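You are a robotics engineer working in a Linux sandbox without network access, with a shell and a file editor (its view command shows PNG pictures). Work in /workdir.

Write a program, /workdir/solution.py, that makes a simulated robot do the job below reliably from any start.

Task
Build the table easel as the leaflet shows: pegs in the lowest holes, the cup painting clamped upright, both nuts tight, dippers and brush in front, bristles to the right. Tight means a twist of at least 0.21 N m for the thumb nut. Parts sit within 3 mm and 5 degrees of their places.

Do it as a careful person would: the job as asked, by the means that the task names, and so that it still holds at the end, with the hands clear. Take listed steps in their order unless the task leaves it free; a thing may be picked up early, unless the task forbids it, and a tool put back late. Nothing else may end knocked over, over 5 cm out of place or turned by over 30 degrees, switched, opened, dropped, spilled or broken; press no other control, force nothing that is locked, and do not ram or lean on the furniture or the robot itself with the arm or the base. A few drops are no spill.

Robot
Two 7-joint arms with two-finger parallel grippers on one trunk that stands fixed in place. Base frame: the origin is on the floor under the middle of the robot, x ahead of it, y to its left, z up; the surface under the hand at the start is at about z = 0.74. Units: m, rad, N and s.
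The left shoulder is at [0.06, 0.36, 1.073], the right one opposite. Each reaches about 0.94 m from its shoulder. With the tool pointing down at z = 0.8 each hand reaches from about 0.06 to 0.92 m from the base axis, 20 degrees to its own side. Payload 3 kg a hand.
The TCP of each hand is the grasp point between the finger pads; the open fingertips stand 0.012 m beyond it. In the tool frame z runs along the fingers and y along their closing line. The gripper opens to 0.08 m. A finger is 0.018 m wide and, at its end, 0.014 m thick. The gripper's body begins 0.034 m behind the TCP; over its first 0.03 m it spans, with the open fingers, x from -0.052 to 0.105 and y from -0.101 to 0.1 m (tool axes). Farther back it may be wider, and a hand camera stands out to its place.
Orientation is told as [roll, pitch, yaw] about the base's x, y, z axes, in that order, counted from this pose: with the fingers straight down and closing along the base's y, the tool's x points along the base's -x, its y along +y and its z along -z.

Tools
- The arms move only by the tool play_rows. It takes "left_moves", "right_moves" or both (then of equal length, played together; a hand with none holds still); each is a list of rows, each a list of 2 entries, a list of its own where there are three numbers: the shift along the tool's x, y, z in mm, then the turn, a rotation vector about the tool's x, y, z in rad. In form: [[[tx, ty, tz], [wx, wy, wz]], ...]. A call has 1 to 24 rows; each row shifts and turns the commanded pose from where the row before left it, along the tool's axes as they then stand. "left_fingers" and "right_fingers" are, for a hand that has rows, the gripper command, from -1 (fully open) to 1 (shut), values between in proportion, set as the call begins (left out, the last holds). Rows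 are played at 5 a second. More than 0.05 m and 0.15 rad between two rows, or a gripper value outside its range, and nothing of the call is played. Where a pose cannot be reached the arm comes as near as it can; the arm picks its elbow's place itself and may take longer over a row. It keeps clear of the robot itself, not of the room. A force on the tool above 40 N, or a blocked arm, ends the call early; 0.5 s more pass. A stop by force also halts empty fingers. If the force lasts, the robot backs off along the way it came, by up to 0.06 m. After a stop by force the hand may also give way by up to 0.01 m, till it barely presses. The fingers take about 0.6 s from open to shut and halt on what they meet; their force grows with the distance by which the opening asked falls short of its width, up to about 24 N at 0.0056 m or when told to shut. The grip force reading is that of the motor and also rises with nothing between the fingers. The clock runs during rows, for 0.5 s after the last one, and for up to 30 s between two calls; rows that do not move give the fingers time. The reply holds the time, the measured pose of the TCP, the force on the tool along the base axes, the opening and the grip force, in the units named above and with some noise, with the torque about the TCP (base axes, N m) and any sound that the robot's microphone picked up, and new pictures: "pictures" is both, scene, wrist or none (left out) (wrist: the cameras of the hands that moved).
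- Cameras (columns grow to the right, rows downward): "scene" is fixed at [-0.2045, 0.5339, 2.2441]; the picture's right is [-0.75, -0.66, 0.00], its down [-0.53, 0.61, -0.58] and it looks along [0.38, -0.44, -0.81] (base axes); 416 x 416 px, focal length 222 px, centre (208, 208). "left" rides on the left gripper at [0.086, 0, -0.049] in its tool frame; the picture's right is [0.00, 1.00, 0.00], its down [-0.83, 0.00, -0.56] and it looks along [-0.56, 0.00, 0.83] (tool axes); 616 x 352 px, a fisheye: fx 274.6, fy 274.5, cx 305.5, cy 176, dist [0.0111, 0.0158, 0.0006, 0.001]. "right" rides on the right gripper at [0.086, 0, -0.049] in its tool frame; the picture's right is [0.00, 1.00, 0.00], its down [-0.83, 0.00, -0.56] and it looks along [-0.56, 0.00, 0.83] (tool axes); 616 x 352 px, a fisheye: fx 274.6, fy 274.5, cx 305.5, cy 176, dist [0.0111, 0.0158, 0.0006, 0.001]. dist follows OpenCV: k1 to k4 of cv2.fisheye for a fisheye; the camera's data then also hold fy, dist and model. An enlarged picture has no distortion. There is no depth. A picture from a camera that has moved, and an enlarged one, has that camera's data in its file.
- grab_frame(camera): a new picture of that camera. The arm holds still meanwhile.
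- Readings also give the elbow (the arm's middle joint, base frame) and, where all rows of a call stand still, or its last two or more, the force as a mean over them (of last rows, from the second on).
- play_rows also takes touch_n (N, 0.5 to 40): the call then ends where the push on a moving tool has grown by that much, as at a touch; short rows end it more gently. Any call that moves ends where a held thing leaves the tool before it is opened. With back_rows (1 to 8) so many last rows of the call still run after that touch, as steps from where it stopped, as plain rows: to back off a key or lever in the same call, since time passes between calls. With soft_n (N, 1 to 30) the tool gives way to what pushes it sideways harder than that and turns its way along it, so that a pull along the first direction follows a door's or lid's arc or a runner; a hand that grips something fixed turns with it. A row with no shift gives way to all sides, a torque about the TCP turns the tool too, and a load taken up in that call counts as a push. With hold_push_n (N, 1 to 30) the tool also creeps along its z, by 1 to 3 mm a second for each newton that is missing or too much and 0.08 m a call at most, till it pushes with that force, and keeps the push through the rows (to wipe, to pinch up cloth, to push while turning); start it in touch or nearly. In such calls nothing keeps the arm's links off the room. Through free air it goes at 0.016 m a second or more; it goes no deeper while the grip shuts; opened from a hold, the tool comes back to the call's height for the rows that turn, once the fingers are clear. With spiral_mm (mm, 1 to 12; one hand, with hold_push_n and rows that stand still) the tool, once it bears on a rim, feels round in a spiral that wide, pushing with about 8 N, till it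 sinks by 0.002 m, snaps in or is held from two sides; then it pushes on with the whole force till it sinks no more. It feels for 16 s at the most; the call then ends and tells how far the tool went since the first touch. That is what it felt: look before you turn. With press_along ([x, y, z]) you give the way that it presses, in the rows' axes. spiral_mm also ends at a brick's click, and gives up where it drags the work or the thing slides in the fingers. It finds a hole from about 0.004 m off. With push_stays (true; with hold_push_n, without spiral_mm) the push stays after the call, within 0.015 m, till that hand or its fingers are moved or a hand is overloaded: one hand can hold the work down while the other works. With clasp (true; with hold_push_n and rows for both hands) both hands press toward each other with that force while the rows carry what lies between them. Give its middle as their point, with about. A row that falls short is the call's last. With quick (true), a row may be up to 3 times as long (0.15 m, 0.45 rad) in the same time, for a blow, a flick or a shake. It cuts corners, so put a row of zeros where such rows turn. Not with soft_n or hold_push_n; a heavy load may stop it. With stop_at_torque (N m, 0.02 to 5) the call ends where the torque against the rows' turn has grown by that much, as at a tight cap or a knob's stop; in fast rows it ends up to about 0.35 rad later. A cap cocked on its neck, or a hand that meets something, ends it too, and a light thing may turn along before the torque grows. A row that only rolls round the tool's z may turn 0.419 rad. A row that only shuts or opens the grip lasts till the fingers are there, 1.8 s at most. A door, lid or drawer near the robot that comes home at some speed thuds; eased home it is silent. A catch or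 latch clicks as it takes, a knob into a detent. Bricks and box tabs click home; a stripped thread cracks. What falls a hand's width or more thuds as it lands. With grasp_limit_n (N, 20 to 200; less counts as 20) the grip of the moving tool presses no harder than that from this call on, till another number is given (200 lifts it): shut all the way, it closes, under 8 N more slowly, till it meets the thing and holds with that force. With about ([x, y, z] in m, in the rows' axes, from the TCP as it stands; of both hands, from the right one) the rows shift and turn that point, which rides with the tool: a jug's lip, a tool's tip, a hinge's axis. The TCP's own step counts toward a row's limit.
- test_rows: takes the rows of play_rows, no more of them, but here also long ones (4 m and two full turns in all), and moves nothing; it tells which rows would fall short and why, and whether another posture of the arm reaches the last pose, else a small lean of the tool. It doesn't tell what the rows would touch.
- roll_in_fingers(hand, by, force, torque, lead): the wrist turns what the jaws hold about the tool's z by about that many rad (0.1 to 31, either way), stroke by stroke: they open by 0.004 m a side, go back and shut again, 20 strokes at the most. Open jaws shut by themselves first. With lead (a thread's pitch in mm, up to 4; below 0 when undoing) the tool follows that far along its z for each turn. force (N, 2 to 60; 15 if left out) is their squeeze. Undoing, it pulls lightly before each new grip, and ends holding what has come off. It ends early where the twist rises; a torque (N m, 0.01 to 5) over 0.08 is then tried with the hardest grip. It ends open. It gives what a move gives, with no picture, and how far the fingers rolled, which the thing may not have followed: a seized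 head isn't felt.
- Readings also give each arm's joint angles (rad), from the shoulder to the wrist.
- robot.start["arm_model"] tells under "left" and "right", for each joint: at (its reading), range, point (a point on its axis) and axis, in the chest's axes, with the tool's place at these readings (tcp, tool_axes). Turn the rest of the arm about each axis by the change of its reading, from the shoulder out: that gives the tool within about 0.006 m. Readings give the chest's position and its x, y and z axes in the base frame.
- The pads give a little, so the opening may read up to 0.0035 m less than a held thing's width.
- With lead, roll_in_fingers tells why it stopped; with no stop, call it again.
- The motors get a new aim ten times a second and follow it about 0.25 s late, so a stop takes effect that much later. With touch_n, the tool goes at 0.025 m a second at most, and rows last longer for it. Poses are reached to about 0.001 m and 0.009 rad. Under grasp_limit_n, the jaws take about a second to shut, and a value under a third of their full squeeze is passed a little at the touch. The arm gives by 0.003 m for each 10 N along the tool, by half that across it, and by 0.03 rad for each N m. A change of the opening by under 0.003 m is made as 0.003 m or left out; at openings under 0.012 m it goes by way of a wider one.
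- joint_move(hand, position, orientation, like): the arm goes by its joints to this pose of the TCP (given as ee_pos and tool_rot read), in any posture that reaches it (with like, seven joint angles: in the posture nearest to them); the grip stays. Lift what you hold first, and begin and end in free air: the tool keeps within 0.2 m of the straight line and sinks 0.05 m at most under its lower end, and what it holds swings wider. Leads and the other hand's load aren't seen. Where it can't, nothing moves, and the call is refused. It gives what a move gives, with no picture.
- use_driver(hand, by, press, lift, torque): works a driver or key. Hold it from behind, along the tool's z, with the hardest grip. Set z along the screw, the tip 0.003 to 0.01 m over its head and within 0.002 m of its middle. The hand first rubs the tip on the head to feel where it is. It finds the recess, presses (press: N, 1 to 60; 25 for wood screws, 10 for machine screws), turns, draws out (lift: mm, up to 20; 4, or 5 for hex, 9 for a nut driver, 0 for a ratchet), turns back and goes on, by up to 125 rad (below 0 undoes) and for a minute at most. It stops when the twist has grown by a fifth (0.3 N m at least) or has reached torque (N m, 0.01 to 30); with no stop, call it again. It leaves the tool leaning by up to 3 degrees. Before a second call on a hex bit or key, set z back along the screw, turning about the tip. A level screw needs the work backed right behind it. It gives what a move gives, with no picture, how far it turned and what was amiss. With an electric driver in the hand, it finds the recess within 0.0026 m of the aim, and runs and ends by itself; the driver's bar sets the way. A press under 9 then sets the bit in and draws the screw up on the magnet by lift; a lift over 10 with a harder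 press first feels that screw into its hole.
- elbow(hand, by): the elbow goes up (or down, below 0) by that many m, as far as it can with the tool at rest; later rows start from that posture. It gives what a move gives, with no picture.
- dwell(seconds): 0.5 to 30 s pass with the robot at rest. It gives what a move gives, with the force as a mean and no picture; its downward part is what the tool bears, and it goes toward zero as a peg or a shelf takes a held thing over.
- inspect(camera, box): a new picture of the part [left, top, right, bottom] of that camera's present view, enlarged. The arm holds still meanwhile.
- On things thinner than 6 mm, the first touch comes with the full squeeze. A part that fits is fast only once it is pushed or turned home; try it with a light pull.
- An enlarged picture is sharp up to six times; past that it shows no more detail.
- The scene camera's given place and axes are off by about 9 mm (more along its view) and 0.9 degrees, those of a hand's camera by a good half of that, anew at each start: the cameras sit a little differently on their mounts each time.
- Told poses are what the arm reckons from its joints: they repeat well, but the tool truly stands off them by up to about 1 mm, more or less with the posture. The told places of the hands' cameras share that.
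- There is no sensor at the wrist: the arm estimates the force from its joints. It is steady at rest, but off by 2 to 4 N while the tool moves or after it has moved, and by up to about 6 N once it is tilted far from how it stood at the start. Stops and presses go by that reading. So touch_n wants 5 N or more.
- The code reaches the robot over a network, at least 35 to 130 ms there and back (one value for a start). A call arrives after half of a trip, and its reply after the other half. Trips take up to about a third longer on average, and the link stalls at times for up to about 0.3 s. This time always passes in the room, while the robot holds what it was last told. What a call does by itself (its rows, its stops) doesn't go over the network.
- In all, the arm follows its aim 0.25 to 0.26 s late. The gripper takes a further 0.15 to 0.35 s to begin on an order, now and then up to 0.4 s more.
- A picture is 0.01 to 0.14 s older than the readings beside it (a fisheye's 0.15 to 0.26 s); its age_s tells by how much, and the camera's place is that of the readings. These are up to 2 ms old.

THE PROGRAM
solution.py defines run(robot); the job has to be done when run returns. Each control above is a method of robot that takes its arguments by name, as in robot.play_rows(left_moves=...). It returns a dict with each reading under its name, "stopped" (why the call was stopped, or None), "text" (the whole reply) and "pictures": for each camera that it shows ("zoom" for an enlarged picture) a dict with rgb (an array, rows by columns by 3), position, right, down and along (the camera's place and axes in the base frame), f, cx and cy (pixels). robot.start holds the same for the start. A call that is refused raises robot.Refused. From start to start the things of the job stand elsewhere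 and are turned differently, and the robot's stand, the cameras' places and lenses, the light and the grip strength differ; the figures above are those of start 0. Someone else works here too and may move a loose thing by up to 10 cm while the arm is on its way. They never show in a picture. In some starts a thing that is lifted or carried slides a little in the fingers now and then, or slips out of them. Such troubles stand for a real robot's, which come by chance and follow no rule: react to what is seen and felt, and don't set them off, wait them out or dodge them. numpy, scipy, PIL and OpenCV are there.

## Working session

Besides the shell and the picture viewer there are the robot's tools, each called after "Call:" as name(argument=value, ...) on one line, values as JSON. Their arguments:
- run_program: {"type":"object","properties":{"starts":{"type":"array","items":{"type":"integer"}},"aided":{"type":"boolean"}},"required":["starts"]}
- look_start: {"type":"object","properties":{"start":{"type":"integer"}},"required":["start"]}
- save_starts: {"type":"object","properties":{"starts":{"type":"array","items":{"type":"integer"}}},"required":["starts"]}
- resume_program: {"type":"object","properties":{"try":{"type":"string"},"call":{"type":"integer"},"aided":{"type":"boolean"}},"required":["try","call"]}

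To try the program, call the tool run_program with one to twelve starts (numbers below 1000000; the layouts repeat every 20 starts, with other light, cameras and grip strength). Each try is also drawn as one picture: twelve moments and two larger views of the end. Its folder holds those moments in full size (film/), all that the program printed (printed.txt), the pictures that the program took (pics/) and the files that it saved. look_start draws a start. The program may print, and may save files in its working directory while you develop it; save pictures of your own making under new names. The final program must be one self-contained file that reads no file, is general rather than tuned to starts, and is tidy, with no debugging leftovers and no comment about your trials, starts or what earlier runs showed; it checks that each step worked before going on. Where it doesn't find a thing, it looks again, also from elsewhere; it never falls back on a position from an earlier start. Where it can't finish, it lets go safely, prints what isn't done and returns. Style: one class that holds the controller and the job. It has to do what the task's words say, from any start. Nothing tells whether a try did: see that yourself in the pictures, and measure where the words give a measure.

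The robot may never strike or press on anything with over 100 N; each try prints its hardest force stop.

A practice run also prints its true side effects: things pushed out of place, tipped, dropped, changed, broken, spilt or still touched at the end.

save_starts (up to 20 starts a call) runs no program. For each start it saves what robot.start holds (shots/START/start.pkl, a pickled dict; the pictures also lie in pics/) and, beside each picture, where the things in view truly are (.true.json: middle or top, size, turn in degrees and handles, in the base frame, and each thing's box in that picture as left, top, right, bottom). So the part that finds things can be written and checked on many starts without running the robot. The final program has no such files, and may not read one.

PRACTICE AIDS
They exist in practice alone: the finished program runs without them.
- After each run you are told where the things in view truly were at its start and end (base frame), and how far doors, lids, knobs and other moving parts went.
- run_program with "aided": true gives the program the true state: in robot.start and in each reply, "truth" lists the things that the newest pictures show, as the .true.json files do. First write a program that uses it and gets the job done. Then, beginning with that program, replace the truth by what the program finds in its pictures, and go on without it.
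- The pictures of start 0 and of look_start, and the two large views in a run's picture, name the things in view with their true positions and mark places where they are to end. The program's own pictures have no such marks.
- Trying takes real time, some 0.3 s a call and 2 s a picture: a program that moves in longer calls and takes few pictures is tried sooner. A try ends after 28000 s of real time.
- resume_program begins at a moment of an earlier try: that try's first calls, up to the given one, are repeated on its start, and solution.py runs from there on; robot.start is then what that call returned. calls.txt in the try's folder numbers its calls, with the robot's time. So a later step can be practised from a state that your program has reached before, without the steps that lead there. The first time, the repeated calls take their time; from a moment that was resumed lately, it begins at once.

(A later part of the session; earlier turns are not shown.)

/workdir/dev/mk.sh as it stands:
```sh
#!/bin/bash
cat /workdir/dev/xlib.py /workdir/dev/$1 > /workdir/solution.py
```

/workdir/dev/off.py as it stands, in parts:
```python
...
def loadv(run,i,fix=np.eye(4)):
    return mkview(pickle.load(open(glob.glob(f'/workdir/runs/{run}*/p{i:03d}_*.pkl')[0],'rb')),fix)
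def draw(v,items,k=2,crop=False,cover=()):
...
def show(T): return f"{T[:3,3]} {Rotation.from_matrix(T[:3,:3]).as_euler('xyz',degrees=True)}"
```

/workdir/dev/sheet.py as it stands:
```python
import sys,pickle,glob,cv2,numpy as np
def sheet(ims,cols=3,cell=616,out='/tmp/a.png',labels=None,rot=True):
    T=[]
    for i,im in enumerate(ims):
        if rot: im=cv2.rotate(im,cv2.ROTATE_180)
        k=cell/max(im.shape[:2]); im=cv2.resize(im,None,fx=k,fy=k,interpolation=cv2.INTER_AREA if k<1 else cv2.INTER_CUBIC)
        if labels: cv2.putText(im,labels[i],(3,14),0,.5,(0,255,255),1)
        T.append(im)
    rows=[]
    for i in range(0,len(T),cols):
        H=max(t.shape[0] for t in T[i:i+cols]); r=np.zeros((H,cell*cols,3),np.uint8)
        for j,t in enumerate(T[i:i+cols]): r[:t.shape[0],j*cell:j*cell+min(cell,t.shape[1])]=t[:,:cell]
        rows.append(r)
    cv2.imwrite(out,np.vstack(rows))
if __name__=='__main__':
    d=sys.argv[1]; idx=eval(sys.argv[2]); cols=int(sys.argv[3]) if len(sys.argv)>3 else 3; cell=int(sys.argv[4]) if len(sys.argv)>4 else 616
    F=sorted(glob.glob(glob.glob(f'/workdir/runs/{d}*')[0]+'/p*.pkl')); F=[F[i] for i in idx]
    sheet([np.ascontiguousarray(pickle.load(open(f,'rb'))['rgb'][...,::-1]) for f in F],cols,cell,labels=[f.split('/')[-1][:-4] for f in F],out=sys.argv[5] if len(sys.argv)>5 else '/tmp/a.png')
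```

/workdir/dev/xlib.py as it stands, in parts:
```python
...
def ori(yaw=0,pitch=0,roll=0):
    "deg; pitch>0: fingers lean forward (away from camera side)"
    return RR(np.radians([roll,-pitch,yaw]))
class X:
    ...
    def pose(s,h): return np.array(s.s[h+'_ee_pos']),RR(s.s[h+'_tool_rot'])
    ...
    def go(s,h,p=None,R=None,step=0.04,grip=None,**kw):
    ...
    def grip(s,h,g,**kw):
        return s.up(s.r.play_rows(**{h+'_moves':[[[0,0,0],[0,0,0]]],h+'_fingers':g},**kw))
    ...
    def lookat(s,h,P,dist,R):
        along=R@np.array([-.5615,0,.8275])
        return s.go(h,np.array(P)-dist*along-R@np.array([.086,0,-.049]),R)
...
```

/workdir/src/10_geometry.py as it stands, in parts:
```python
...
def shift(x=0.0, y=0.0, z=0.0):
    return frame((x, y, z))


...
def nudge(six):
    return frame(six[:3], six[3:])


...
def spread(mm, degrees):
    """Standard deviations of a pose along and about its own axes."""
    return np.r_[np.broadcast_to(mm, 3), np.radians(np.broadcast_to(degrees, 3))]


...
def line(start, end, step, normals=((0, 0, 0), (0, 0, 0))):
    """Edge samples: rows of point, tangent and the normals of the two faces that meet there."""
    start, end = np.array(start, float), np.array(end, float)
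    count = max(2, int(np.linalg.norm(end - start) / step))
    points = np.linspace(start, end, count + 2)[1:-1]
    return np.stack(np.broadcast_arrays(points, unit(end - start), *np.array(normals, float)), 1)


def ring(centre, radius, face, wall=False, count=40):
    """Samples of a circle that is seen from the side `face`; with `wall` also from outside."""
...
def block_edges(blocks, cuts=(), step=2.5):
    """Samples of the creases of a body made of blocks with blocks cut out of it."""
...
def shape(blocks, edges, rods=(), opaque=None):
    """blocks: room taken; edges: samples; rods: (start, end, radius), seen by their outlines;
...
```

```bash
cd /workdir; python3 - <<'E'
import sys;sys.path.insert(0,'dev')
from sheet import sheet
import cv2
ims=[]
for s in (0,3,7,12):
    for h in('left','right'):
        ims.append(cv2.imread(f'shots/{s}/pics/000_{h}.png'))
sheet(ims,2,616,'/tmp/a.png')
E
python3 dev/sheet.py 005 '[11,12,13,14,15,16,35,36,38,39,46,47]' 4 400 /tmp/b.png; cat runs/005_start0/printed.txt | tail -30; cat runs/005_start0/calls.txt | head
```

```text
   >> taken
   >> right hand out of reach, approached as far as the arm can: row 6 (row 6: the arm is stretched; short by 0.006 m and 0.017 rad)
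 right t 4.3 p [0.6754, 0.0205, 1.0249] r [0.004, 0.335, -0.002] F [-1.6, -0.5, 1.3] T [0.15, -0.15, -0.31] w 0.08 0.0 q [0.452, 1.031, 0.15, 0.55, 0.049, 1.852, 0.557]
 right t 6.0 p [0.6171, 0.1214, 0.9742] r [-0.002, 0.007, 0.0] F [-2.2, -0.1, 2.4] T [0.03, -0.3, -0.14] w 0.08 0.0 q [0.628, 0.696, 0.119, 1.297, -0.079, 1.157, 0.75]
 right t 7.4 p [0.5543, 0.1221, 0.934] r [0.0, -0.354, 0.002] F [-2.5, -0.6, 2.0] T [0.19, -0.22, -0.01] w 0.08 0.1 q [0.834, 0.483, -0.033, 1.833, -0.417, 0.616, 1.122]
 right t 9.9 p [0.6588, 0.0505, 0.9739] r [0.005, 0.003, 1.051] F [-2.8, 1.3, -0.3] T [-0.05, -0.31, -0.07] w 0.08 0.0 q [0.396, 0.672, 0.279, 1.363, -0.187, 1.138, -0.354]
 right t 12.4 p [0.7406, 0.0503, 0.9746] r [-0.002, -0.002, 2.096] F [-3.3, 0.2, 1.6] T [0.01, -0.49, -0.06] w 0.08 0.1 q [0.393, 1.068, 0.382, 0.684, -0.335, 1.428, -1.463]
   >> right hand out of reach, approached as far as the arm can: row 1 (row 1: the arm is stretched; short by 0.006 m and 0.07 rad)
 right t 13.3 p [0.7391, 0.0551, 0.9758] r [0.009, 0.03, 2.033] F [-1.6, 0.0, 1.0] T [-0.03, -0.32, 0.06] w 0.08 0.1 q [0.459, 1.138, 0.314, 0.532, -0.314, 1.506, -1.415]
 right t 18.8 p [0.6461, 0.1842, 0.9735] r [0.003, 0.0, -0.875] F [-1.5, -0.1, 1.6] T [0.16, -0.22, -0.13] w 0.08 0.1 q [0.761, 1.183, -0.045, 0.436, 0.044, 1.52, 1.616]
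   >> right hand out of reach, approached as far as the arm can: row 1 (row 1: the arm is stretched; short by 0.01 m and 0.122 rad)
 right t 19.7 p [0.6464, 0.184, 0.9733] r [0.003, 0.0, -0.873] F [-1.4, -0.1, 1.4] T [0.15, -0.21, -0.13] w 0.08 0.1 q [0.759, 1.183, -0.045, 0.436, 0.044, 1.52, 1.613]
   >> right hand out of reach, approached as far as the arm can: row 1 (row 1: the arm is stretched; short by 0.022 m and 0.0 rad)
 right t 24.6 p [0.704, -0.1711, 1.0411] r [-0.002, 0.522, -0.002] F [0.1, 0.8, 1.7] T [0.09, 0.0, -0.2] w 0.08 0.0 q [0.209, 1.068, 0.113, 0.435, 0.051, 2.143, 0.307]
 right t 29.5 p [0.6737, -0.1901, 0.8968] r [0.001, -0.263, -0.005] F [-2.0, -2.1, 1.8] T [0.31, -0.22, -0.01] w 0.08 0.1 q [0.201, 0.412, 0.068, 2.075, -0.239, 0.41, 0.473]
 right t 34.2 p [0.7313, -0.2706, 0.8971] r [0.0, -0.258, 1.225] F [-0.6, -0.2, 0.6] T [0.08, -0.1, 0.11] w 0.08 0.1 q [-0.278, 0.59, 0.412, 1.798, 0.021, 0.689, -1.18]
 right t 41.0 p [0.7301, -0.1086, 0.8967] r [0.0, -0.257, -1.216] F [-1.7, 0.8, 0.8] T [0.05, -0.19, -0.16] w 0.08 0.0 q [0.52, 0.723, -0.141, 1.471, -0.197, 0.976, 1.745]
 left t 55.6 p [0.7153, 0.4399, 1.0091] r [0.002, 0.525, -0.002] F [-1.3, -0.6, 0.2] T [-0.35, 0.01, -0.29] w 0.08 0.0 q [-0.04, 0.873, -0.12, 0.866, 0.019, 1.927, -0.143]
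 left t 58.6 p [0.5758, 0.4392, 0.9462] r [0.0, -0.178, 0.005] F [0.1, 1.6, 2.7] T [-0.32, 0.24, -0.12] w 0.08 0.0 q [-0.019, 0.045, -0.134, 2.429, 0.07, 0.492, -0.206]
 left t 61.9 p [0.6393, 0.5262, 0.989] r [-0.003, -0.005, -1.051] F [0.9, 0.9, 0.5] T [-0.34, 0.07, -0.19] w 0.08 0.0 q [-0.169, 0.25, -0.117, 1.962, 0.042, 0.934, -1.36]
 left t 65.7 p [0.6527, 0.3951, 1.0024] r [0.005, 0.175, 0.879] F [-1.0, 3.0, 1.3] T [-0.47, 0.09, -0.11] w 0.08 0.0 q [0.101, 0.279, -0.211, 1.866, 0.194, 1.14, 0.681]
 left t 68.3 p [0.7519, 0.4148, 0.9601] r [0.009, -0.527, -0.009] F [-1.2, 0.1, 2.3] T [-0.17, 0.09, 0.03] w 0.08 0.1 q [-0.068, 0.405, 0.0, 2.019, 0.159, 0.192, -0.222]
 left t 70.5 p [0.7827, 0.4819, 0.9698] r [-0.005, -0.436, -0.609] F [-1.3, 0.9, 1.6] T [-0.31, 0.09, -0.12] w 0.08 0.1 q [-0.468, 0.559, 0.3, 1.67, 0.278, 0.658, -1.04]
1 2.0 s play_rows
2 2.0 s grab_frame
3 4.3 s play_rows
4 4.4 s inspect
5 6.0 s play_rows
6 6.0 s inspect
7 7.4 s play_rows
8 7.5 s inspect
9 9.9 s play_rows
10 10.0 s inspect
```

View /tmp/a.png

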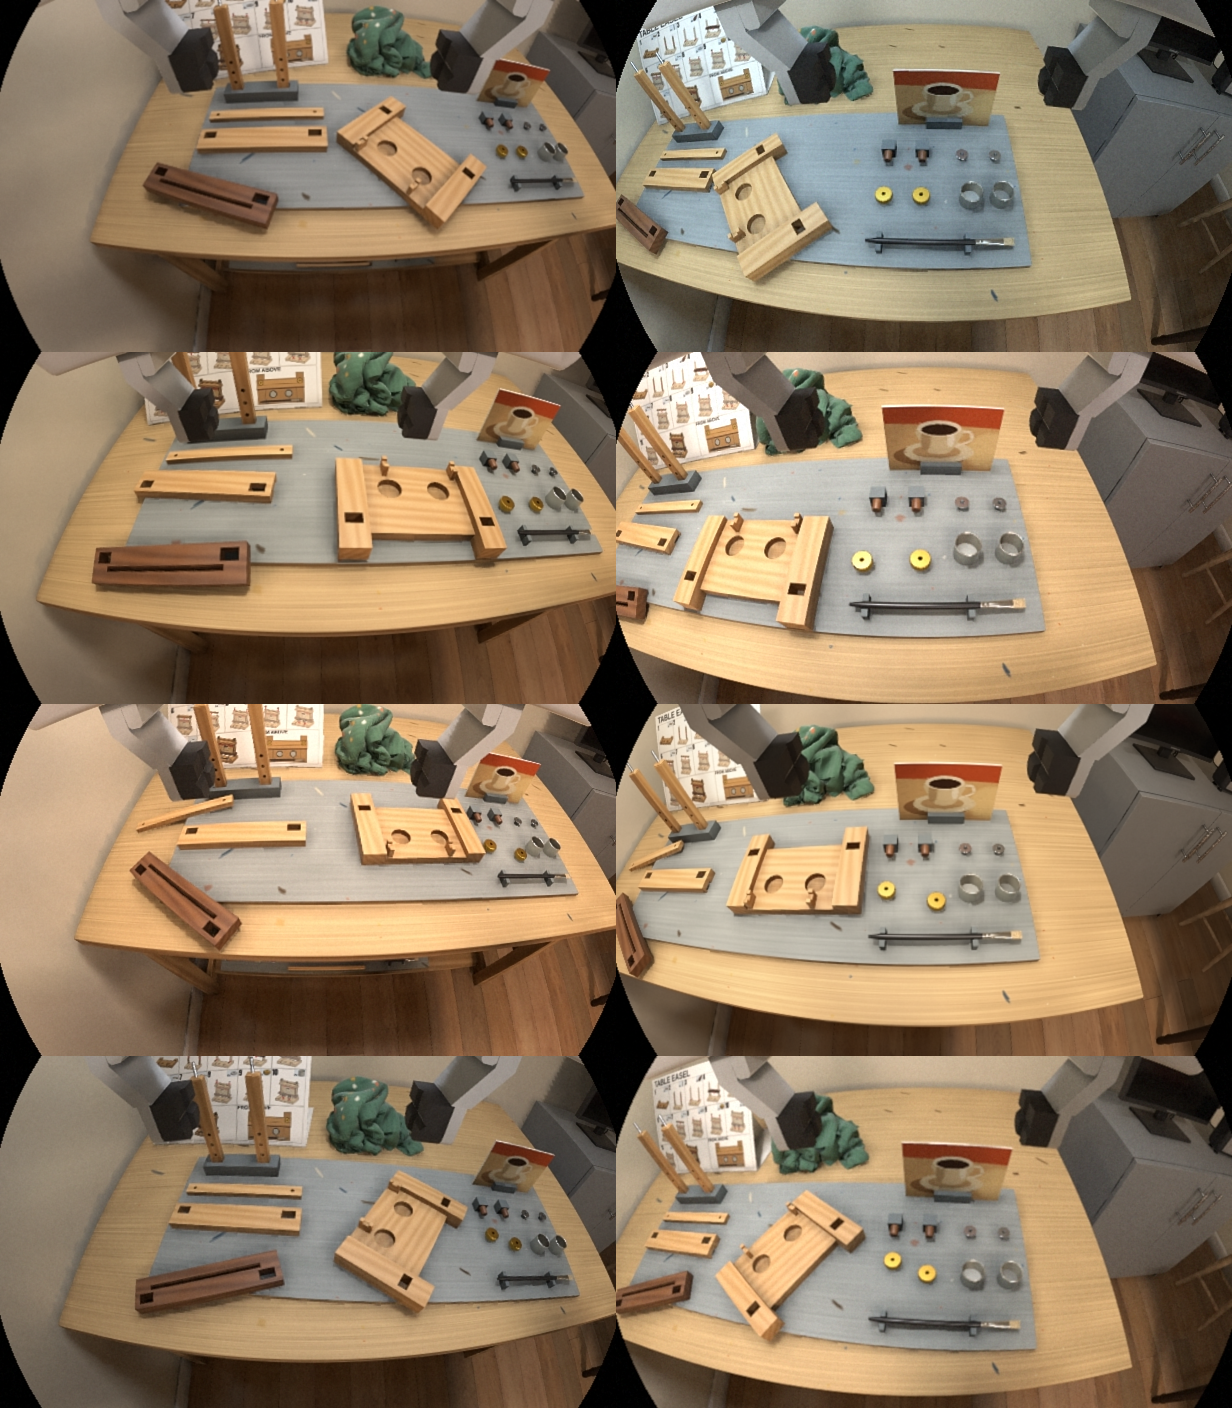

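View /tmp/b.png

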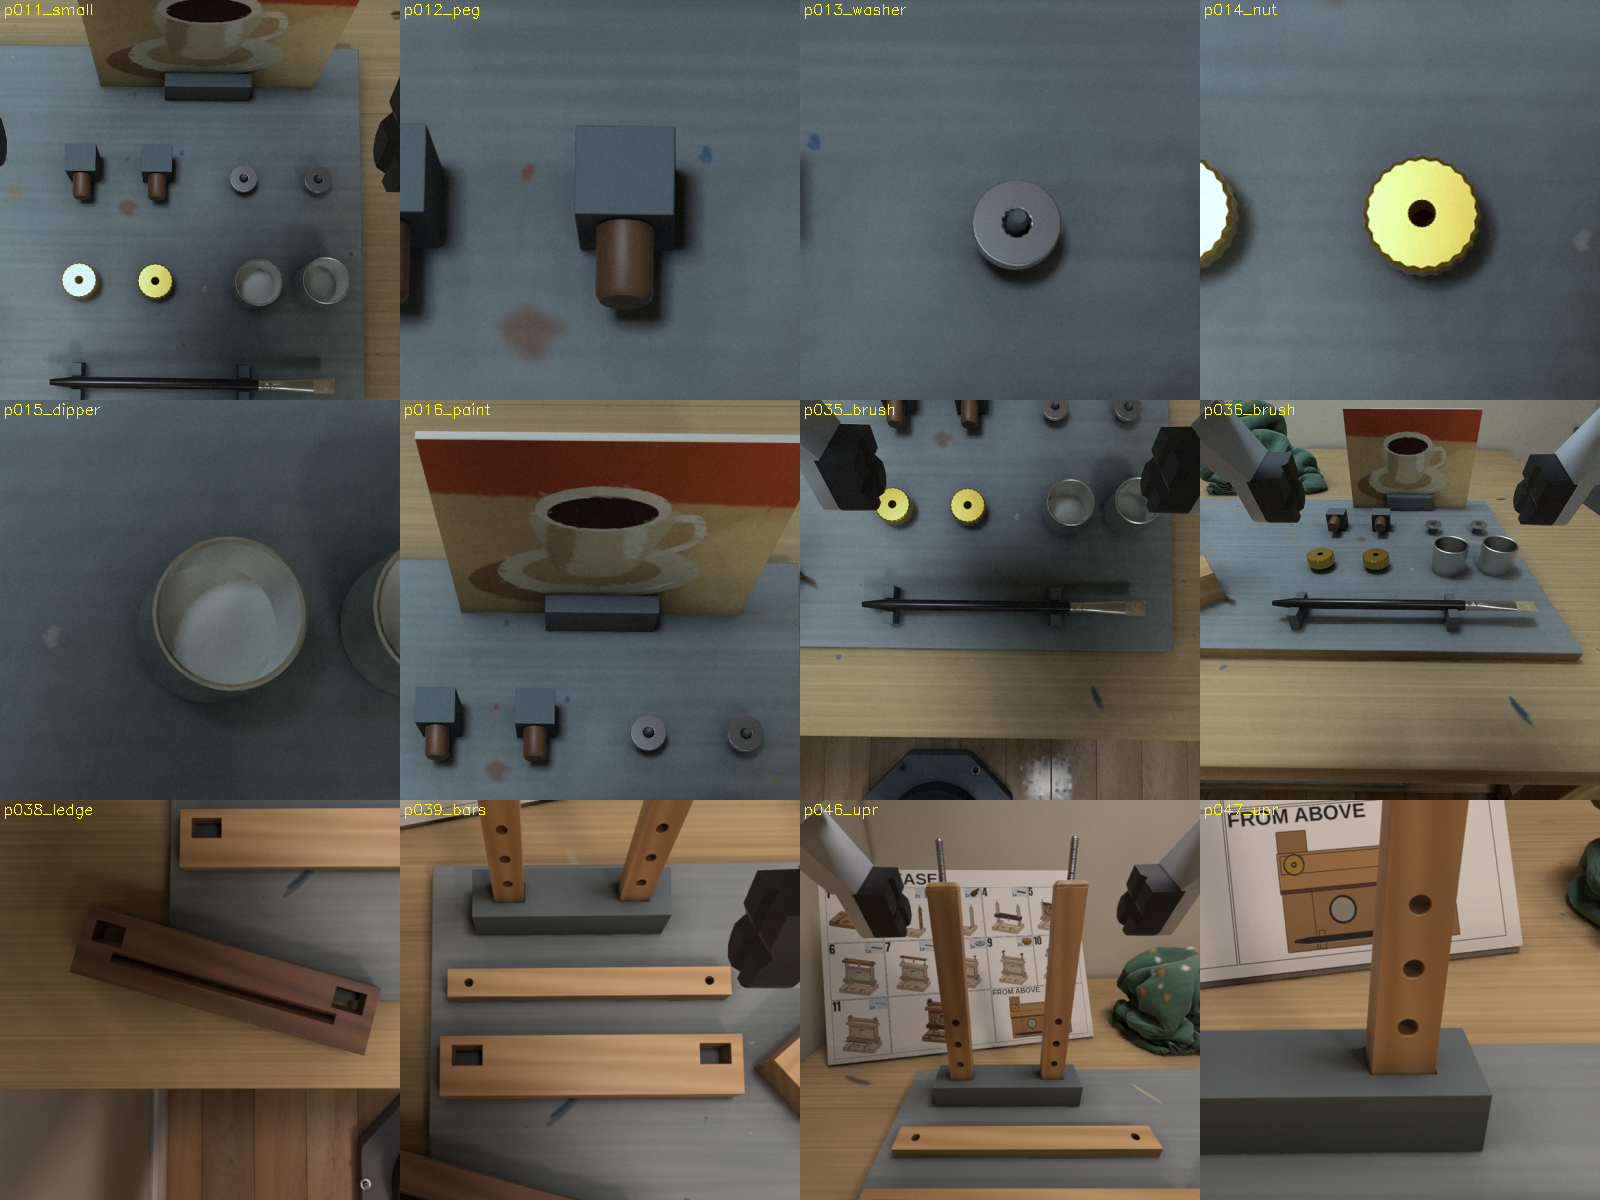

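```bash
cd /workdir; cat > dev/e4.py <<'E'
def run(robot):
    x=X(robot); h='right'
    np.set_printoptions(precision=2,suppress=True,linewidth=200)
    for j in robot.start['arm_model'][h]['joints'] if 'joints' in robot.start['arm_model'][h] else [robot.start['arm_model'][h]]: print(j)
    def rows(rs,**kw): return x.up(robot.play_rows(**{h+'_moves':rs},**kw))
    r=robot.test_rows(right_moves=[[[-400,0,200],[0,0,0]],[[0,0,0],[0,0,3]],[[0,0,0],[0,0,2]]]); print({k:v for k,v in r.items()})
    r=robot.test_rows(right_moves=[[[-40,0,200],[0,0,0]]]); print(r['text'])
    P=np.array([.62,-.05,.86]); R=ori(0,25)
    x.go(h,P,R); x.grip(h,1)
    def err(tag,C):
        p,Rn=x.pose(h); print(tag,'t',x.s['time_s'],'err',R.T@(p-P)*1000-C,Rot.from_matrix(R.T@Rn).as_rotvec()*1000,'F',x.s[h+'_contact_force'])
    C=np.zeros(3); err('arr',C)
    for i in range(3): x.up(robot.dwell(seconds=1)); err('dwell',C)
    for i in range(2): rows([[[0,0,0],[0,0,0]]]); err('zero',C)
    for d in [(0,.3,0)]*6+[(0,-.3,0)]*6+[(.5,0,0)]*4+[(0,1,0)]*3+[(0,-2,0)]*2+[(0,0,2)]*3:
        rows([[list(d),[0,0,0]]]); C=C+d; err(str(d),C)
    up=R.T@np.array([0,0,1.])
    for k in range(6):
        side=np.array([0,.3,0])*(k>=3)
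        rows([[(up*8+side).tolist(),[0,0,0]]]); C=C+up*8+side; err('up',C)
        rows([[(-up*4).tolist(),[0,0,0]]]*2); C=C-up*8; err('down',C)
    for k in range(6):
        rows([[(-up*3).tolist(),[0,0,0]]],touch_n=8); C=C-up*3; err('slow',C)
    for k in range(4):
        rows([[(-up*3).tolist(),[0,0,0]]],soft_n=3); C=C-up*3; err('soft',C)
E
dev/mk.sh e4.py
```

```text
(no output)
```

Call:
run_program(starts=[0])

```text
start 0: the program ran to its end; ended at 47 s after 55 calls; force stops 0; side effects: none; picture: runs/007_start0/film.png
truly, at the start (base frame, m): easel foot middle [0.7, 0.122, 0.771], turned -139.0 degrees; easel upright middle [0.878, 0.465, 0.877], turned -90.0 degrees; ledge peg middle [0.802, -0.095, 0.768], turned -90.0 degrees; thick washer middle [0.801, -0.225, 0.763], turned -90.0 degrees; small steel dipper middle [0.714, -0.233, 0.767], turned -11.0 degrees; easel upright middle [0.878, 0.365, 0.877], turned -90.0 degrees; ledge peg middle [0.802, -0.155, 0.768], turned -90.0 degrees; thick washer middle [0.801, -0.285, 0.763], turned -90.0 degrees; small steel dipper middle [0.716, -0.284, 0.767], turned -90.0 degrees; dark easel ledge middle [0.624, 0.485, 0.763], turned -106.0 degrees; small cup painting middle [0.886, -0.195, 0.817], turned -90.0 degrees; easel clamp bar middle [0.739, 0.401, 0.761], turned -90.0 degrees; easel head rail middle [0.811, 0.4, 0.758], turned -90.0 degrees; black study brush middle [0.636, -0.184, 0.768], turned -90.0 degrees; thumb nut middle [0.716, -0.094, 0.76], turned -90.0 degrees; thumb nut middle [0.716, -0.154, 0.76], turned -90.0 degrees
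truly, at the end (base frame, m): easel foot middle [0.7, 0.122, 0.771], turned -139.0 degrees; easel upright middle [0.878, 0.465, 0.877], turned -90.0 degrees; ledge peg middle [0.802, -0.095, 0.768], turned -90.0 degrees; thick washer middle [0.801, -0.225, 0.763], turned -90.0 degrees; small steel dipper middle [0.714, -0.233, 0.767], turned -11.0 degrees; easel upright middle [0.878, 0.365, 0.877], turned -90.0 degrees; ledge peg middle [0.802, -0.155, 0.768], turned -90.0 degrees; thick washer middle [0.801, -0.285, 0.763], turned -90.0 degrees; small steel dipper middle [0.716, -0.284, 0.767], turned -90.0 degrees; dark easel ledge middle [0.624, 0.485, 0.763], turned -106.0 degrees; small cup painting middle [0.886, -0.195, 0.817], turned -90.0 degrees; easel clamp bar middle [0.739, 0.401, 0.761], turned -90.0 degrees; easel head rail middle [0.811, 0.4, 0.758], turned -90.0 degrees; black study brush middle [0.636, -0.184, 0.768], turned -90.0 degrees; thumb nut middle [0.716, -0.094, 0.76], turned -90.0 degrees; thumb nut middle [0.716, -0.154, 0.76], turned -90.0 degrees
85 -1.67 -1.81] F [0.3, 0.3, 3.0]
(0.5, 0, 0) t 21.8 err [-0.47  0.4  -0.15] [-0.85 -1.67 -1.81] F [0.4, 0.2, 3.1]
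(0.5, 0, 0) t 22.5 err [-0.17  0.7   0.14] [-0.85 -1.67 -1.81] F [1.0, -0.5, 2.9]
(0, 1, 0) t 23.3 err [0.68 0.4  0.07] [-0.85 -1.67 -1.81] F [0.4, -0.5, 2.5]
(0, 1, 0) t 24.1 err [-0.35  0.1   0.22] [-0.85 -1.67 -1.81] F [-0.1, -1.1, 2.0]
(0, 1, 0) t 24.9 err [-0.22  0.3   0.27] [-0.85 -1.67 -1.81] F [-0.2, -1.1, 2.4]
(0, -2, 0) t 25.7 err [-0.3   1.1   0.09] [-0.85 -1.67 -1.81] F [-0.3, -0.7, 2.0]
(0, -2, 0) t 26.4 err [-0.21  0.1   0.05] [-0.85 -1.67 -1.81] F [-0.5, -0.4, 2.9]
(0, 0, 2) t 27.2 err [0.44 0.7  0.39] [-0.85 -1.67 -1.81] F [-1.2, -1.0, 3.1]
(0, 0, 2) t 28.0 err [-0.67  0.9  -0.43] [-0.85 -1.67 -1.81] F [-1.4, -0.3, 3.3]
(0, 0, 2) t 28.8 err [ 0.35  0.8  -0.25] [-0.85 -1.67 -1.81] F [-1.7, 0.0, 3.5]
up t 29.6 err [0.16 0.4  0.05] [-0.85 -1.67 -1.81] F [-1.2, -1.2, 1.2]
down t 30.6 err [ 0.57  0.7  -0.25] [-0.85 -1.67 -1.81] F [-1.2, -0.9, 2.5]
up t 31.3 err [ 0.17  0.2  -0.39] [-0.85 -1.67 -1.81] F [-0.6, -1.2, -0.2]
down t 32.3 err [ 0.4   0.7  -0.39] [-0.85 -1.67 -1.81] F [-1.5, -1.0, 1.1]
up t 33.1 err [ 0.18  0.2  -0.62] [-0.85 -1.67 -1.81] F [-2.0, -1.0, -0.3]
down t 34.1 err [ 0.84  0.7  -0.37] [-0.85 -1.67 -1.81] F [-1.3, -1.5, 1.4]
up t 34.9 err [ 0.19  0.7  -0.84] [-0.85 -1.67 -1.81] F [-1.1, -1.1, -0.6]
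down t 35.9 err [ 0.37  0.8  -0.92] [-0.85 -1.67 -1.81] F [-1.3, -1.6, 1.5]
up t 36.6 err [ 0.54  0.3  -0.79] [-0.85 -1.67 -1.81] F [-1.0, -0.7, -0.7]
down t 37.6 err [ 0.45  0.5  -0.74] [-0.85 -1.67 -1.81] F [-1.3, -0.4, 2.1]
up t 38.5 err [ 0.    0.5  -0.76] [-0.85 -1.67 -1.81] F [-1.2, -0.3, 0.1]
down t 39.5 err [ 0.09  0.8  -0.8 ] [-0.85 -1.67 -1.81] F [-0.7, -1.4, 2.9]
slow t 40.3 err [ 0.5   0.6  -0.88] [-0.85 -1.67 -1.81] F [-0.5, -1.3, 2.9]
slow t 41.1 err [ 0.09  0.5  -0.57] [-0.85 -1.67 -1.81] F [-0.5, -0.9, 2.4]
slow t 41.8 err [ 0.14  0.7  -0.71] [-0.85 -1.67 -1.81] F [-1.5, -1.6, 1.4]
slow t 42.6 err [ 0.14  0.7  -0.93] [-0.85 -1.67 -1.81] F [-1.4, -1.6, 1.5]
slow t 43.4 err [-0.12  0.8  -1.03] [-0.85 -1.67 -1.81] F [-2.0, -1.7, 1.1]
slow t 44.2 err [ 0.05  0.8  -0.89] [-0.85 -1.67 -1.81] F [-1.9, -1.5, 0.1]
soft t 45.0 err [ 0.14  1.   -0.71] [-0.85 -1.67 -1.81] F [-1.6, -1.6, 0.0]
soft t 45.7 err [ 0.4   0.9  -0.39] [-0.85 -1.67 -1.81] F [-2.2, -1.5, 0.6]
soft t 46.5 err [ 0.17  0.9  -0.39] [-0.85 -1.67 -1.81] F [-2.3, -1.3, 1.3]
soft t 47.3 err [-0.12  0.7  -1.03] [-0.85 -1.67 -1.81] F [-2.8, -1.4, 1.6]
```

```bash
cd /workdir; head -60 runs/007_start0/printed.txt | cut -c1-900
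```

```text
{'at': [0.28397, 0.00052, 0.06999, 2.01394, -0.00017, 1.12713, 0.35378], 'range': [[-2.86234, 2.86234], [-1.72788, 1.72788], [-2.86234, 2.86234], [0.10472, 3.03687], [-2.86234, 2.86234], [-0.57596, 3.12414], [-3.64774, 2.07694]], 'point': [[0.06, -0.36, 0.0], [0.06, -0.36, 0.0], [0.0602, -0.3599, 0.316], [0.1376, -0.3314, 0.316], [0.4961, -0.1989, 0.2256], [0.4961, -0.1989, 0.2256], [0.5786, -0.1684, 0.1186]], 'axis': [[0.0, 0.0, 1.0], [-0.2802, 0.9599, 0.0], [0.0005, 0.0002, 1.0], [-0.3466, 0.938, 0.0], [0.8472, 0.3131, -0.4292], [-0.3466, 0.938, -0.0001], [0.0, -0.0001, -1.0]], 'slides': [False, False, False, False, False, False, False], 'tcp': [0.5786, -0.1684, 0.0186], 'tool_axes': [[-1.0, -0.0003, 0.0], [-0.0003, 1.0, -0.0001], [0.0, -0.0001, -1.0]]}
{'stopped': None, 'text': 'right hand would fall short: row 1, 2, 3 (row 1: the arm is stretched; short by 0.157 m and 0.0 rad; no clear posture reaches the last pose from here)', 'right hand would fall short': 'row 1, 2, 3 (row 1: the arm is stretched; short by 0.157 m and 0.0 rad; no clear posture reaches the last pose from here)', 'pictures': {}}
every row is in reach
arr t 3.7 err [ 0.27  1.   -0.13] [-0.85 -1.67 -1.81] F [-0.7, -0.4, 2.6]
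dwell t 5.3 err [ 0.27  1.   -0.13] [-0.85 -1.67 -1.81] F [-0.6, -0.4, 2.6]
dwell t 6.9 err [ 0.27  1.   -0.13] [-0.85 -1.67 -1.81] F [-0.7, -0.4, 2.6]
dwell t 8.5 err [ 0.27  1.   -0.13] [-0.85 -1.67 -1.81] F [-0.6, -0.4, 2.7]
zero t 9.2 err [ 0.27  1.   -0.13] [-0.85 -1.67 -1.81] F [-0.7, -0.5, 2.7]
zero t 10.0 err [ 0.27  1.   -0.13] [-0.85 -1.67 -1.81] F [-0.6, -0.4, 2.7]
(0, 0.3, 0) t 10.8 err [ 0.27  0.7  -0.13] [-0.85 -1.67 -1.81] F [-0.7, -0.5, 2.7]
(0, 0.3, 0) t 11.6 err [ 0.27  0.4  -0.13] [-0.85 -1.67 -1.81] F [-0.6, -0.5, 2.7]
(0, 0.3, 0) t 12.4 err [ 0.27  0.1  -0.13] [-0.85 -1.67 -1.81] F [-0.6, -0.4, 2.8]
(0, 0.3, 0) t 13.2 err [-0.55  0.5   0.48] [-0.85 -1.67 -1.81] F [-0.8, -0.4, 2.9]
(0, 0.3, 0) t 13.9 err [-0.41  0.2   0.3 ] [-0.85 -1.67 -1.81] F [-0.9, -0.3, 2.8]
(0, 0.3, 0) t 14.7 err [ 0.27  0.7  -0.13] [-0.85 -1.67 -1.81] F [-0.6, -0.1, 2.8]
(0, -0.3, 0) t 15.5 err [ 0.18  1.   -0.08] [-0.85 -1.67 -1.81] F [-0.7, 0.0, 2.7]
(0, -0.3, 0) t 16.3 err [-0.5   0.4   0.34] [-0.85 -1.67 -1.81] F [-0.7, 0.4, 2.9]
(0, -0.3, 0) t 17.1 err [-0.46  0.7   0.43] [-0.85 -1.67 -1.81] F [-0.7, 0.2, 3.0]
(0, -0.3, 0) t 17.9 err [ 0.5   0.3  -0.12] [-0.85 -1.67 -1.81] F [0.2, 0.1, 2.6]
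(0, -0.3, 0) t 18.6 err [ 0.5   0.6  -0.12] [-0.85 -1.67 -1.81] F [0.1, 0.1, 2.6]
(0, -0.3, 0) t 19.4 err [ 0.5   0.9  -0.12] [-0.85 -1.67 -1.81] F [0.1, 0.1, 2.6]
(0.5, 0, 0) t 20.2 err [-0.    0.9  -0.12] [-0.85 -1.67 -1.81] F [0.1, 0.1, 2.5]
(0.5, 0, 0) t 21.0 err [-0.05  0.6  -0.33] [-0.85 -1.67 -1.81] F [0.3, 0.3, 3.0]
(0.5, 0, 0) t 21.8 err [-0.47  0.4  -0.15] [-0.85 -1.67 -1.81] F [0.4, 0.2, 3.1]
(0.5, 0, 0) t 22.5 err [-0.17  0.7   0.14] [-0.85 -1.67 -1.81] F [1.0, -0.5, 2.9]
(0, 1, 0) t 23.3 err [0.68 0.4  0.07] [-0.85 -1.67 -1.81] F [0.4, -0.5, 2.5]
(0, 1, 0) t 24.1 err [-0.35  0.1   0.22] [-0.85 -1.67 -1.81] F [-0.1, -1.1, 2.0]
(0, 1, 0) t 24.9 err [-0.22  0.3   0.27] [-0.85 -1.67 -1.81] F [-0.2, -1.1, 2.4]
(0, -2, 0) t 25.7 err [-0.3   1.1   0.09] [-0.85 -1.67 -1.81] F [-0.3, -0.7, 2.0]
(0, -2, 0) t 26.4 err [-0.21  0.1   0.05] [-0.85 -1.67 -1.81] F [-0.5, -0.4, 2.9]
(0, 0, 2) t 27.2 err [0.44 0.7  0.39] [-0.85 -1.67 -1.81] F [-1.2, -1.0, 3.1]
(0, 0, 2) t 28.0 err [-0.67  0.9  -0.43] [-0.85 -1.67 -1.81] F [-1.4, -0.3, 3.3]
(0, 0, 2) t 28.8 err [ 0.35  0.8  -0.25] [-0.85 -1.67 -1.81] F [-1.7, 0.0, 3.5]
up t 29.6 err [0.16 0.4  0.05] [-0.85 -1.67 -1.81] F [-1.2, -1.2, 1.2]
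down t 30.6 err [ 0.57  0.7  -0.25] [-0.85 -1.67 -1.81] F [-1.2, -0.9, 2.5]
up t 31.3 err [ 0.17  0.2  -0.39] [-0.85 -1.67 -1.81] F [-0.6, -1.2, -0.2]
down t 32.3 err [ 0.4   0.7  -0.39] [-0.85 -1.67 -1.81] F [-1.5, -1.0, 1.1]
up t 33.1 err [ 0.18  0.2  -0.62] [-0.85 -1.67 -1.81] F [-2.0, -1.0, -0.3]
down t 34.1 err [ 0.84  0.7  -0.37] [-0.85 -1.67 -1.81] F [-1.3, -1.5, 1.4]
up t 34.9 err [ 0.19  0.7  -0.84] [-0.85 -1.67 -1.81] F [-1.1, -1.1, -0.6]
down t 35.9 err [ 0.37  0.8  -0.92] [-0.85 -1.67 -1.81] F [-1.3, -1.6, 1.5]
up t 36.6 err [ 0.54  0.3  -0.79] [-0.85 -1.67 -1.81] F [-1.0, -0.7, -0.7]
down t 37.6 err [ 0.45  0.5  -0.74] [-0.85 -1.67 -1.81] F [-1.3, -0.4, 2.1]
up t 38.5 err [ 0.    0.5  -0.76] [-0.85 -1.67 -1.81] F [-1.2, -0.3, 0.1]
down t 39.5 err [ 0.09  0.8  -0.8 ] [-0.85 -1.67 -1.81] F [-0.7, -1.4, 2.9]
slow t 40.3 err [ 0.5   0.6  -0.88] [-0.85 -1.67 -1.81] F [-0.5, -1.3, 2.9]
slow t 41.1 err [ 0.09  0.5  -0.57] [-0.85 -1.67 -1.81] F [-0.5, -0.9, 2.4]
slow t 41.8 err [ 0.14  0.7  -0.71] [-0.85 -1.67 -1.81] F [-1.5, -1.6, 1.4]
slow t 42.6 err [ 0.14  0.7  -0.93] [-0.85 -1.67 -1.81] F [-1.4, -1.6, 1.5]
slow t 43.4 err [-0.12  0.8  -1.03] [-0.85 -1.67 -1.81] F [-2.0, -1.7, 1.1]
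slow t 44.2 err [ 0.05  0.8  -0.89] [-0.85 -1.67 -1.81] F [-1.9, -1.5, 0.1]
soft t 45.0 err [ 0.14  1.   -0.71] [-0.85 -1.67 -1.81] F [-1.6, -1.6, 0.0]
soft t 45.7 err [ 0.4   0.9  -0.39] [-0.85 -1.67 -1.81] F [-2.2, -1.5, 0.6]
soft t 46.5 err [ 0.17  0.9  -0.39] [-0.85 -1.67 -1.81] F [-2.3, -1.3, 1.3]
soft t 47.3 err [-0.12  0.7  -1.03] [-0.85 -1.67 -1.81] F [-2.8, -1.4, 1.6]
```

```bash
cd /workdir; cat > dev/e5.py <<'E'
def run(robot):
    x=X(robot); h='right'
    np.set_printoptions(precision=2,suppress=True,linewidth=200)
    def rows(rs,**kw): return x.up(robot.play_rows(**{h+'_moves':rs},**kw))
    R=ori(0,-20)
    x.lookat(h,[.716,-.124,.768],.2,R); x.up(robot.dwell(seconds=1))
    P,R=x.pose(h); ref={}
    def err(tag,C):
        x.up(robot.dwell(seconds=.5))
        z=x.up(robot.inspect(camera=h,box=[245,116,365,236]))['pictures']['zoom']
        g=cv2.cvtColor(z['rgb'],cv2.COLOR_RGB2GRAY).astype(np.float32)
        if not ref: ref.update(g=g,p=np.array(z['position']),A=np.c_[z['right'],z['down'],z['along']])
        W=np.eye(2,3,dtype=np.float32); s,_=cv2.phaseCorrelate(ref['g'],g); W[:,2]=s
        _,W=cv2.findTransformECC(ref['g'],g,W,cv2.MOTION_AFFINE)
        c=np.array([z['cx'],z['cy']]); seen=-(W@np.r_[c,1]-c)/z['f']*200
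        A=np.c_[z['right'],z['down'],z['along']]
        told=ref['A'].T@(np.array(z['position'])-ref['p'])*1000
        print(tag,'cmd',ref['A'].T@R@C,'told',told,Rot.from_matrix(ref['A'].T@A).as_rotvec()*1000,'seen',seen,'scale %.2f'%((np.sqrt(np.linalg.det(W[:,:2]))-1)*200),x.s[h+'_joint angles'])
    C=np.zeros(3); err('arr',C)
    for d in [(0,.3,0)]*7+[(0,-.3,0)]*4+[(.4,0,0)]*5+[(0,0,2)]*2+[(0,0,-2)]*2:
        rows([[list(d),[0,0,0]]]); C=C+d; err(str(d),C)
    for k in range(4):
        rows([[[0,0,0],[0,0,.002]]]); err('rot',C)
E
dev/mk.sh e5.py
```

```text
(no output)
```

Call:
run_program(starts=[0])

```text
start 0: the program ran to its end; ended at 54 s after 76 calls; force stops 0; side effects: none; picture: runs/008_start0/film.png
truly, at the start (base frame, m): easel foot middle [0.7, 0.122, 0.771], turned -139.0 degrees; easel upright middle [0.878, 0.465, 0.877], turned -90.0 degrees; ledge peg middle [0.802, -0.095, 0.768], turned -90.0 degrees; thick washer middle [0.801, -0.225, 0.763], turned -90.0 degrees; small steel dipper middle [0.714, -0.233, 0.767], turned -11.0 degrees; easel upright middle [0.878, 0.365, 0.877], turned -90.0 degrees; ledge peg middle [0.802, -0.155, 0.768], turned -90.0 degrees; thick washer middle [0.801, -0.285, 0.763], turned -90.0 degrees; small steel dipper middle [0.716, -0.284, 0.767], turned -90.0 degrees; dark easel ledge middle [0.624, 0.485, 0.763], turned -106.0 degrees; small cup painting middle [0.886, -0.195, 0.817], turned -90.0 degrees; easel clamp bar middle [0.739, 0.401, 0.761], turned -90.0 degrees; easel head rail middle [0.811, 0.4, 0.758], turned -90.0 degrees; black study brush middle [0.636, -0.184, 0.768], turned -90.0 degrees; thumb nut middle [0.716, -0.094, 0.76], turned -90.0 degrees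; thumb nut middle [0.716, -0.154, 0.76], turned -90.0 degrees
truly, at the end (base frame, m): easel foot middle [0.7, 0.122, 0.771], turned -139.0 degrees; easel upright middle [0.878, 0.465, 0.877], turned -90.0 degrees; ledge peg middle [0.802, -0.095, 0.768], turned -90.0 degrees; thick washer middle [0.801, -0.225, 0.763], turned -90.0 degrees; small steel dipper middle [0.714, -0.233, 0.767], turned -11.0 degrees; easel upright middle [0.878, 0.365, 0.877], turned -90.0 degrees; ledge peg middle [0.802, -0.155, 0.768], turned -90.0 degrees; thick washer middle [0.801, -0.285, 0.763], turned -90.0 degrees; small steel dipper middle [0.716, -0.284, 0.767], turned -90.0 degrees; dark easel ledge middle [0.624, 0.485, 0.763], turned -106.0 degrees; small cup painting middle [0.886, -0.195, 0.817], turned -90.0 degrees; easel clamp bar middle [0.739, 0.401, 0.761], turned -90.0 degrees; easel head rail middle [0.811, 0.4, 0.758], turned -90.0 degrees; black study brush middle [0.636, -0.184, 0.768], turned -90.0 degrees; thumb nut middle [0.716, -0.094, 0.76], turned -90.0 degrees; thumb nut middle [0.716, -0.154, 0.76], turned -90.0 degrees
 told [ 2.1  -0.31 -0.38] [-0.1  -0.04 -0.06] seen [ 2.07 -0.42] scale -0.57 [0.271, 0.986, 0.073, 0.976, 0.047, 1.511, 0.309]
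(0, -0.3, 0) cmd [1.2 0.  0. ] told [ 1.3  -0.05 -0.21] [ 0.41 -0.21 -0.33] seen [1.28 0.14] scale 0.02 [0.271, 0.988, 0.073, 0.97, 0.047, 1.513, 0.309]
(0, -0.3, 0) cmd [0.9 0.  0. ] told [ 1.   -0.46  0.2 ] [-0.   -0.32  0.16] seen [ 1.03 -0.36] scale -0.31 [0.271, 0.984, 0.073, 0.977, 0.047, 1.51, 0.307]
(0.4, 0, 0) cmd [ 0.9  -0.33 -0.22] told [ 1.   -0.46  0.2 ] [-0.   -0.33  0.26] seen [ 1.01 -0.36] scale -0.31 [0.271, 0.984, 0.073, 0.977, 0.047, 1.51, 0.307]
(0.4, 0, 0) cmd [ 0.9  -0.66 -0.45] told [ 1.   -0.46  0.2 ] [-0.   -0.33  0.26] seen [ 1.02 -0.36] scale -0.31 [0.271, 0.984, 0.073, 0.977, 0.047, 1.51, 0.307]
(0.4, 0, 0) cmd [ 0.9  -0.99 -0.67] told [ 0.81 -0.99 -0.97] [ 0.19 -0.2  -0.43] seen [ 0.8  -0.74] scale -1.54 [0.271, 0.981, 0.073, 0.984, 0.047, 1.508, 0.307]
(0.4, 0, 0) cmd [ 0.9  -1.32 -0.9 ] told [ 0.71 -2.18 -1.17] [ 0.19 -0.35 -0.36] seen [ 0.89 -1.96] scale -3.02 [0.271, 0.972, 0.073, 0.998, 0.047, 1.503, 0.309]
(0.4, 0, 0) cmd [ 0.9  -1.65 -1.12] told [ 0.71 -2.18 -1.17] [ 0.19 -0.26 -0.34] seen [ 0.9  -1.94] scale -3.05 [0.271, 0.972, 0.073, 0.998, 0.047, 1.503, 0.307]
(0, 0, 2) cmd [ 0.9  -2.78  0.53] told [ 1.   -2.89  0.81] [ 0.51 -0.33 -0.55] seen [ 0.85 -2.49] scale -1.00 [0.271, 0.974, 0.073, 1.0, 0.047, 1.499, 0.307]
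(0, 0, 2) cmd [ 0.89 -3.9   2.19] told [ 0.7  -3.92  2.41] [ 0.32 -0.32 -0.25] seen [ 0.73 -3.63] scale -0.96 [0.271, 0.972, 0.073, 1.011, 0.047, 1.491, 0.307]
(0, 0, -2) cmd [ 0.9  -2.78  0.53] told [ 0.7  -3.61  0.42] [ 0.41 -0.15 -0.38] seen [ 0.78 -3.21] scale -2.31 [0.269, 0.969, 0.073, 1.009, 0.047, 1.494, 0.307]
(0, 0, -2) cmd [ 0.9  -1.65 -1.12] told [ 1.51 -2.08 -1.14] [ 0.32 -0.5  -0.42] seen [ 1.39 -2.02] scale -3.31 [0.271, 0.972, 0.073, 0.998, 0.047, 1.503, 0.309]
rot cmd [ 0.9  -1.65 -1.12] told [ 1.51 -2.08 -1.14] [ 0.32 -0.5  -0.42] seen [ 1.39 -2.03] scale -3.20 [0.271, 0.972, 0.073, 0.998, 0.047, 1.503, 0.309]
rot cmd [ 0.9  -1.65 -1.12] told [ 1.51 -2.08 -1.14] [ 0.32 -0.6  -0.43] seen [ 1.39 -2.07] scale -2.93 [0.271, 0.972, 0.073, 0.998, 0.047, 1.503, 0.309]
rot cmd [ 0.9  -1.65 -1.12] told [ 1.01 -1.64 -1.24] [ 0.18 -2.49  8.17] seen [ 0.67 -1.52] scale -1.96 [0.269, 0.974, 0.073, 0.997, 0.051, 1.503, 0.314]
rot cmd [ 0.9  -1.65 -1.12] told [ 1.01 -1.64 -1.24] [ 0.18 -2.49  8.17] seen [ 0.66 -1.51] scale -1.97 [0.269, 0.974, 0.073, 0.997, 0.051, 1.503, 0.314]
```

```bash
cd /workdir; cat > src/20_parts.py <<'E'
# ---------------------------------------------------------------- the kit
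# Part axes are the easel's: x to the back, y to the left, z up, origin under the middle.

def post(radius, z0, z1):
    return box(-radius, radius, -radius, radius, z0, z1)


def make_foot():
    blocks = [box(-80, 80, 80, 120, 0, 30), box(-80, 80, -80, -120, 0, 30), box(-80, 50, -80, 80, 0, 18),
              box(-79, -55, 68, 76, 18, 39), box(-79, -55, -49, -41, 18, 39)]
    cuts = [box(26.75, 43.25, side * 87.75, side * 112.25, 4, 30) for side in (1, -1)]
    cuts += [box(-72.3, -61.7, y - 4, y + 4, 34, 39) for y in (72, -45)]
    return shape(blocks, [block_edges(blocks, cuts)] + [ring((-30, y, 18), 18.9, Z) for y in (40, -40)])


def make_upright():
    wood = box(-8, 8, -12, 12, 0, 215)
    edges = block_edges([wood])
    holes = [ring((8 * side, 0, z), 4.3, side * X, count=24) for side in (1, -1) for z in (45, 70, 95)]
    return shape([wood, post(3, 215, 243)], [edges[edges[:, 0, 2] < 210], *holes],
                 rods=[(216 * Z, 241 * Z, 2.9)], opaque=[wood])


def make_bar(width, height, holes_at, groove):
    body = box(-width / 2, width / 2, -122, 122, 0, height)
    holes = [box(holes_at - 8.55, holes_at + 8.55, side * 87.45, side * 112.55, 0, height) for side in (1, -1)]
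    return shape([body], [block_edges([body], holes + [groove])])


def make_rail():
    body = box(-12, 12, -118, 118, 0, 12)
    holes = [ring((0, y, 6 + 6 * side), 3.5, side * Z, count=24) for y in (100, -100) for side in (1, -1)]
    return shape([body], [block_edges([body]), *holes])


def make_painting():
    body = box(-2, 2, -90, 90, 0, 130)
    return shape([body], [block_edges([body])])


def make_peg():
    return shape([box(-20, 0, -7, 7, -7, 7), box(0, 18, -4, 4, -4, 4)],
                 [ring((-20, 0, 0), 6, -X), ring((0, 0, 0), 7, X, True), ring((18, 0, 0), 3, X, True)],
                 rods=[(-19 * X, -1 * X, 7), (1 * X, 17 * X, 4)], opaque=[box(-20, 0, -5, 5, -5, 5)])


def make_washer():
    return shape([post(11, 0, 3)], [ring(3 * Z, 11, Z, True, 60), ring(0 * Z, 11, -Z, True, 60),
                                    ring(3 * Z, 3.6, Z, count=20)], opaque=[])


def make_nut():
    return shape([post(14, 6, 16), post(8, 0, 6)],
                 [ring(16 * Z, 13, Z, True, 60), ring(6 * Z, 13.6, -Z, True, 60), ring(16 * Z, 3.4, Z, count=20)],
                 rods=[(7 * Z, 15 * Z, 13.8)], opaque=[])


def make_dipper():
    return shape([post(18, 0, 30)], [ring(30 * Z, 18, Z, True, 60), ring(30 * Z, 16.5, Z, count=60),
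                                     ring(0 * Z, 18, -Z, True, 60)], rods=[(Z, 29 * Z, 18)], opaque=[])


def make_brush():
    ends = [line((-5, -110, 0), (5, -110, 0), 1), line((-4, -52, 4), (4, -52, 4), 1),
            line((-5, -94, 2), (5, -94, 2), 1), line((-2, 110, 0), (2, 110, 0), 1)]
    return shape([box(-5.5, 5.5, -110, 110, -4.5, 4.5)], ends, opaque=[],
                 rods=[(-50 * Y, 20 * Y, 4.5), (20 * Y, 90 * Y, 4.5)])


def make_tray():
    """The mat and the holders on it; the origin lies on the mat under the painting."""
    mat = box(-285, 35, -130, 730, -11, 0)
    holders = [box(-11, 11, -35, 35, 0, 20), box(-26, 6, 532, 688, 0, 26),
               *(box(-84.5, -62.5, y - 11, y + 11, 0, 23) for y in (40, 100)),
               *(box(-265, -235, y - 4, y + 4, 0, 15) for y in (104, -30))]
    return shape([mat, *holders], [block_edges([mat], step=8), block_edges(holders)])


FOOT, UPRIGHT, PEG, PAINTING, RAIL = make_foot(), make_upright(), make_peg(), make_painting(), make_rail()
LEDGE = make_bar(54, 22, 11, box(-10.5, -1.5, -92.5, 92.5, 14, 22))
CLAMP = make_bar(49, 18, 8.5, box(-13, -4, -122, 122, 0, 6))
WASHER, NUT, DIPPER, BRUSH, TRAY = make_washer(), make_nut(), make_dipper(), make_brush(), make_tray()
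E
cat > /tmp/t.py <<'E'
exec(open('/workdir/dev/off.py').read())
FR=nudge(np.array([3.95,5.81,1.22,.0036,.0032,-.007]));FL=nudge(np.array([4.5,1.4,7.2,-.003,.0103,.0118]))
T=shift(886,-195,752)
V=[loadv('005',i,FR) for i in (11,17,23,29,35,36)]+[loadv('005',i,FL) for i in (39,46,47)]
r=fit(TRAY,T,V,spread(2,.3));print(show(r.pose),r.score);T=r.pose
items=[(TRAY,T),(PAINTING,T),(PEG,T@shift(-84,100,17)),(PEG,T@shift(-84,40,17)),(WASHER,T@shift(-85,-30,10)),(WASHER,T@shift(-85,-90,10)),(BRUSH,T@shift(-250,10,16.5)),(UPRIGHT,T@shift(-10,560,4)),(UPRIGHT,T@shift(-10,660,4))]
sheet([draw(v,items,2) for v in [V[i] for i in(0,2,4,5,6,8)]],3,640)
E
python3 /tmp/t.py
```

```text
[ 886.27 -195.01  752.19] [ 0.31 -0.3  -0.33] 0.34990993
```

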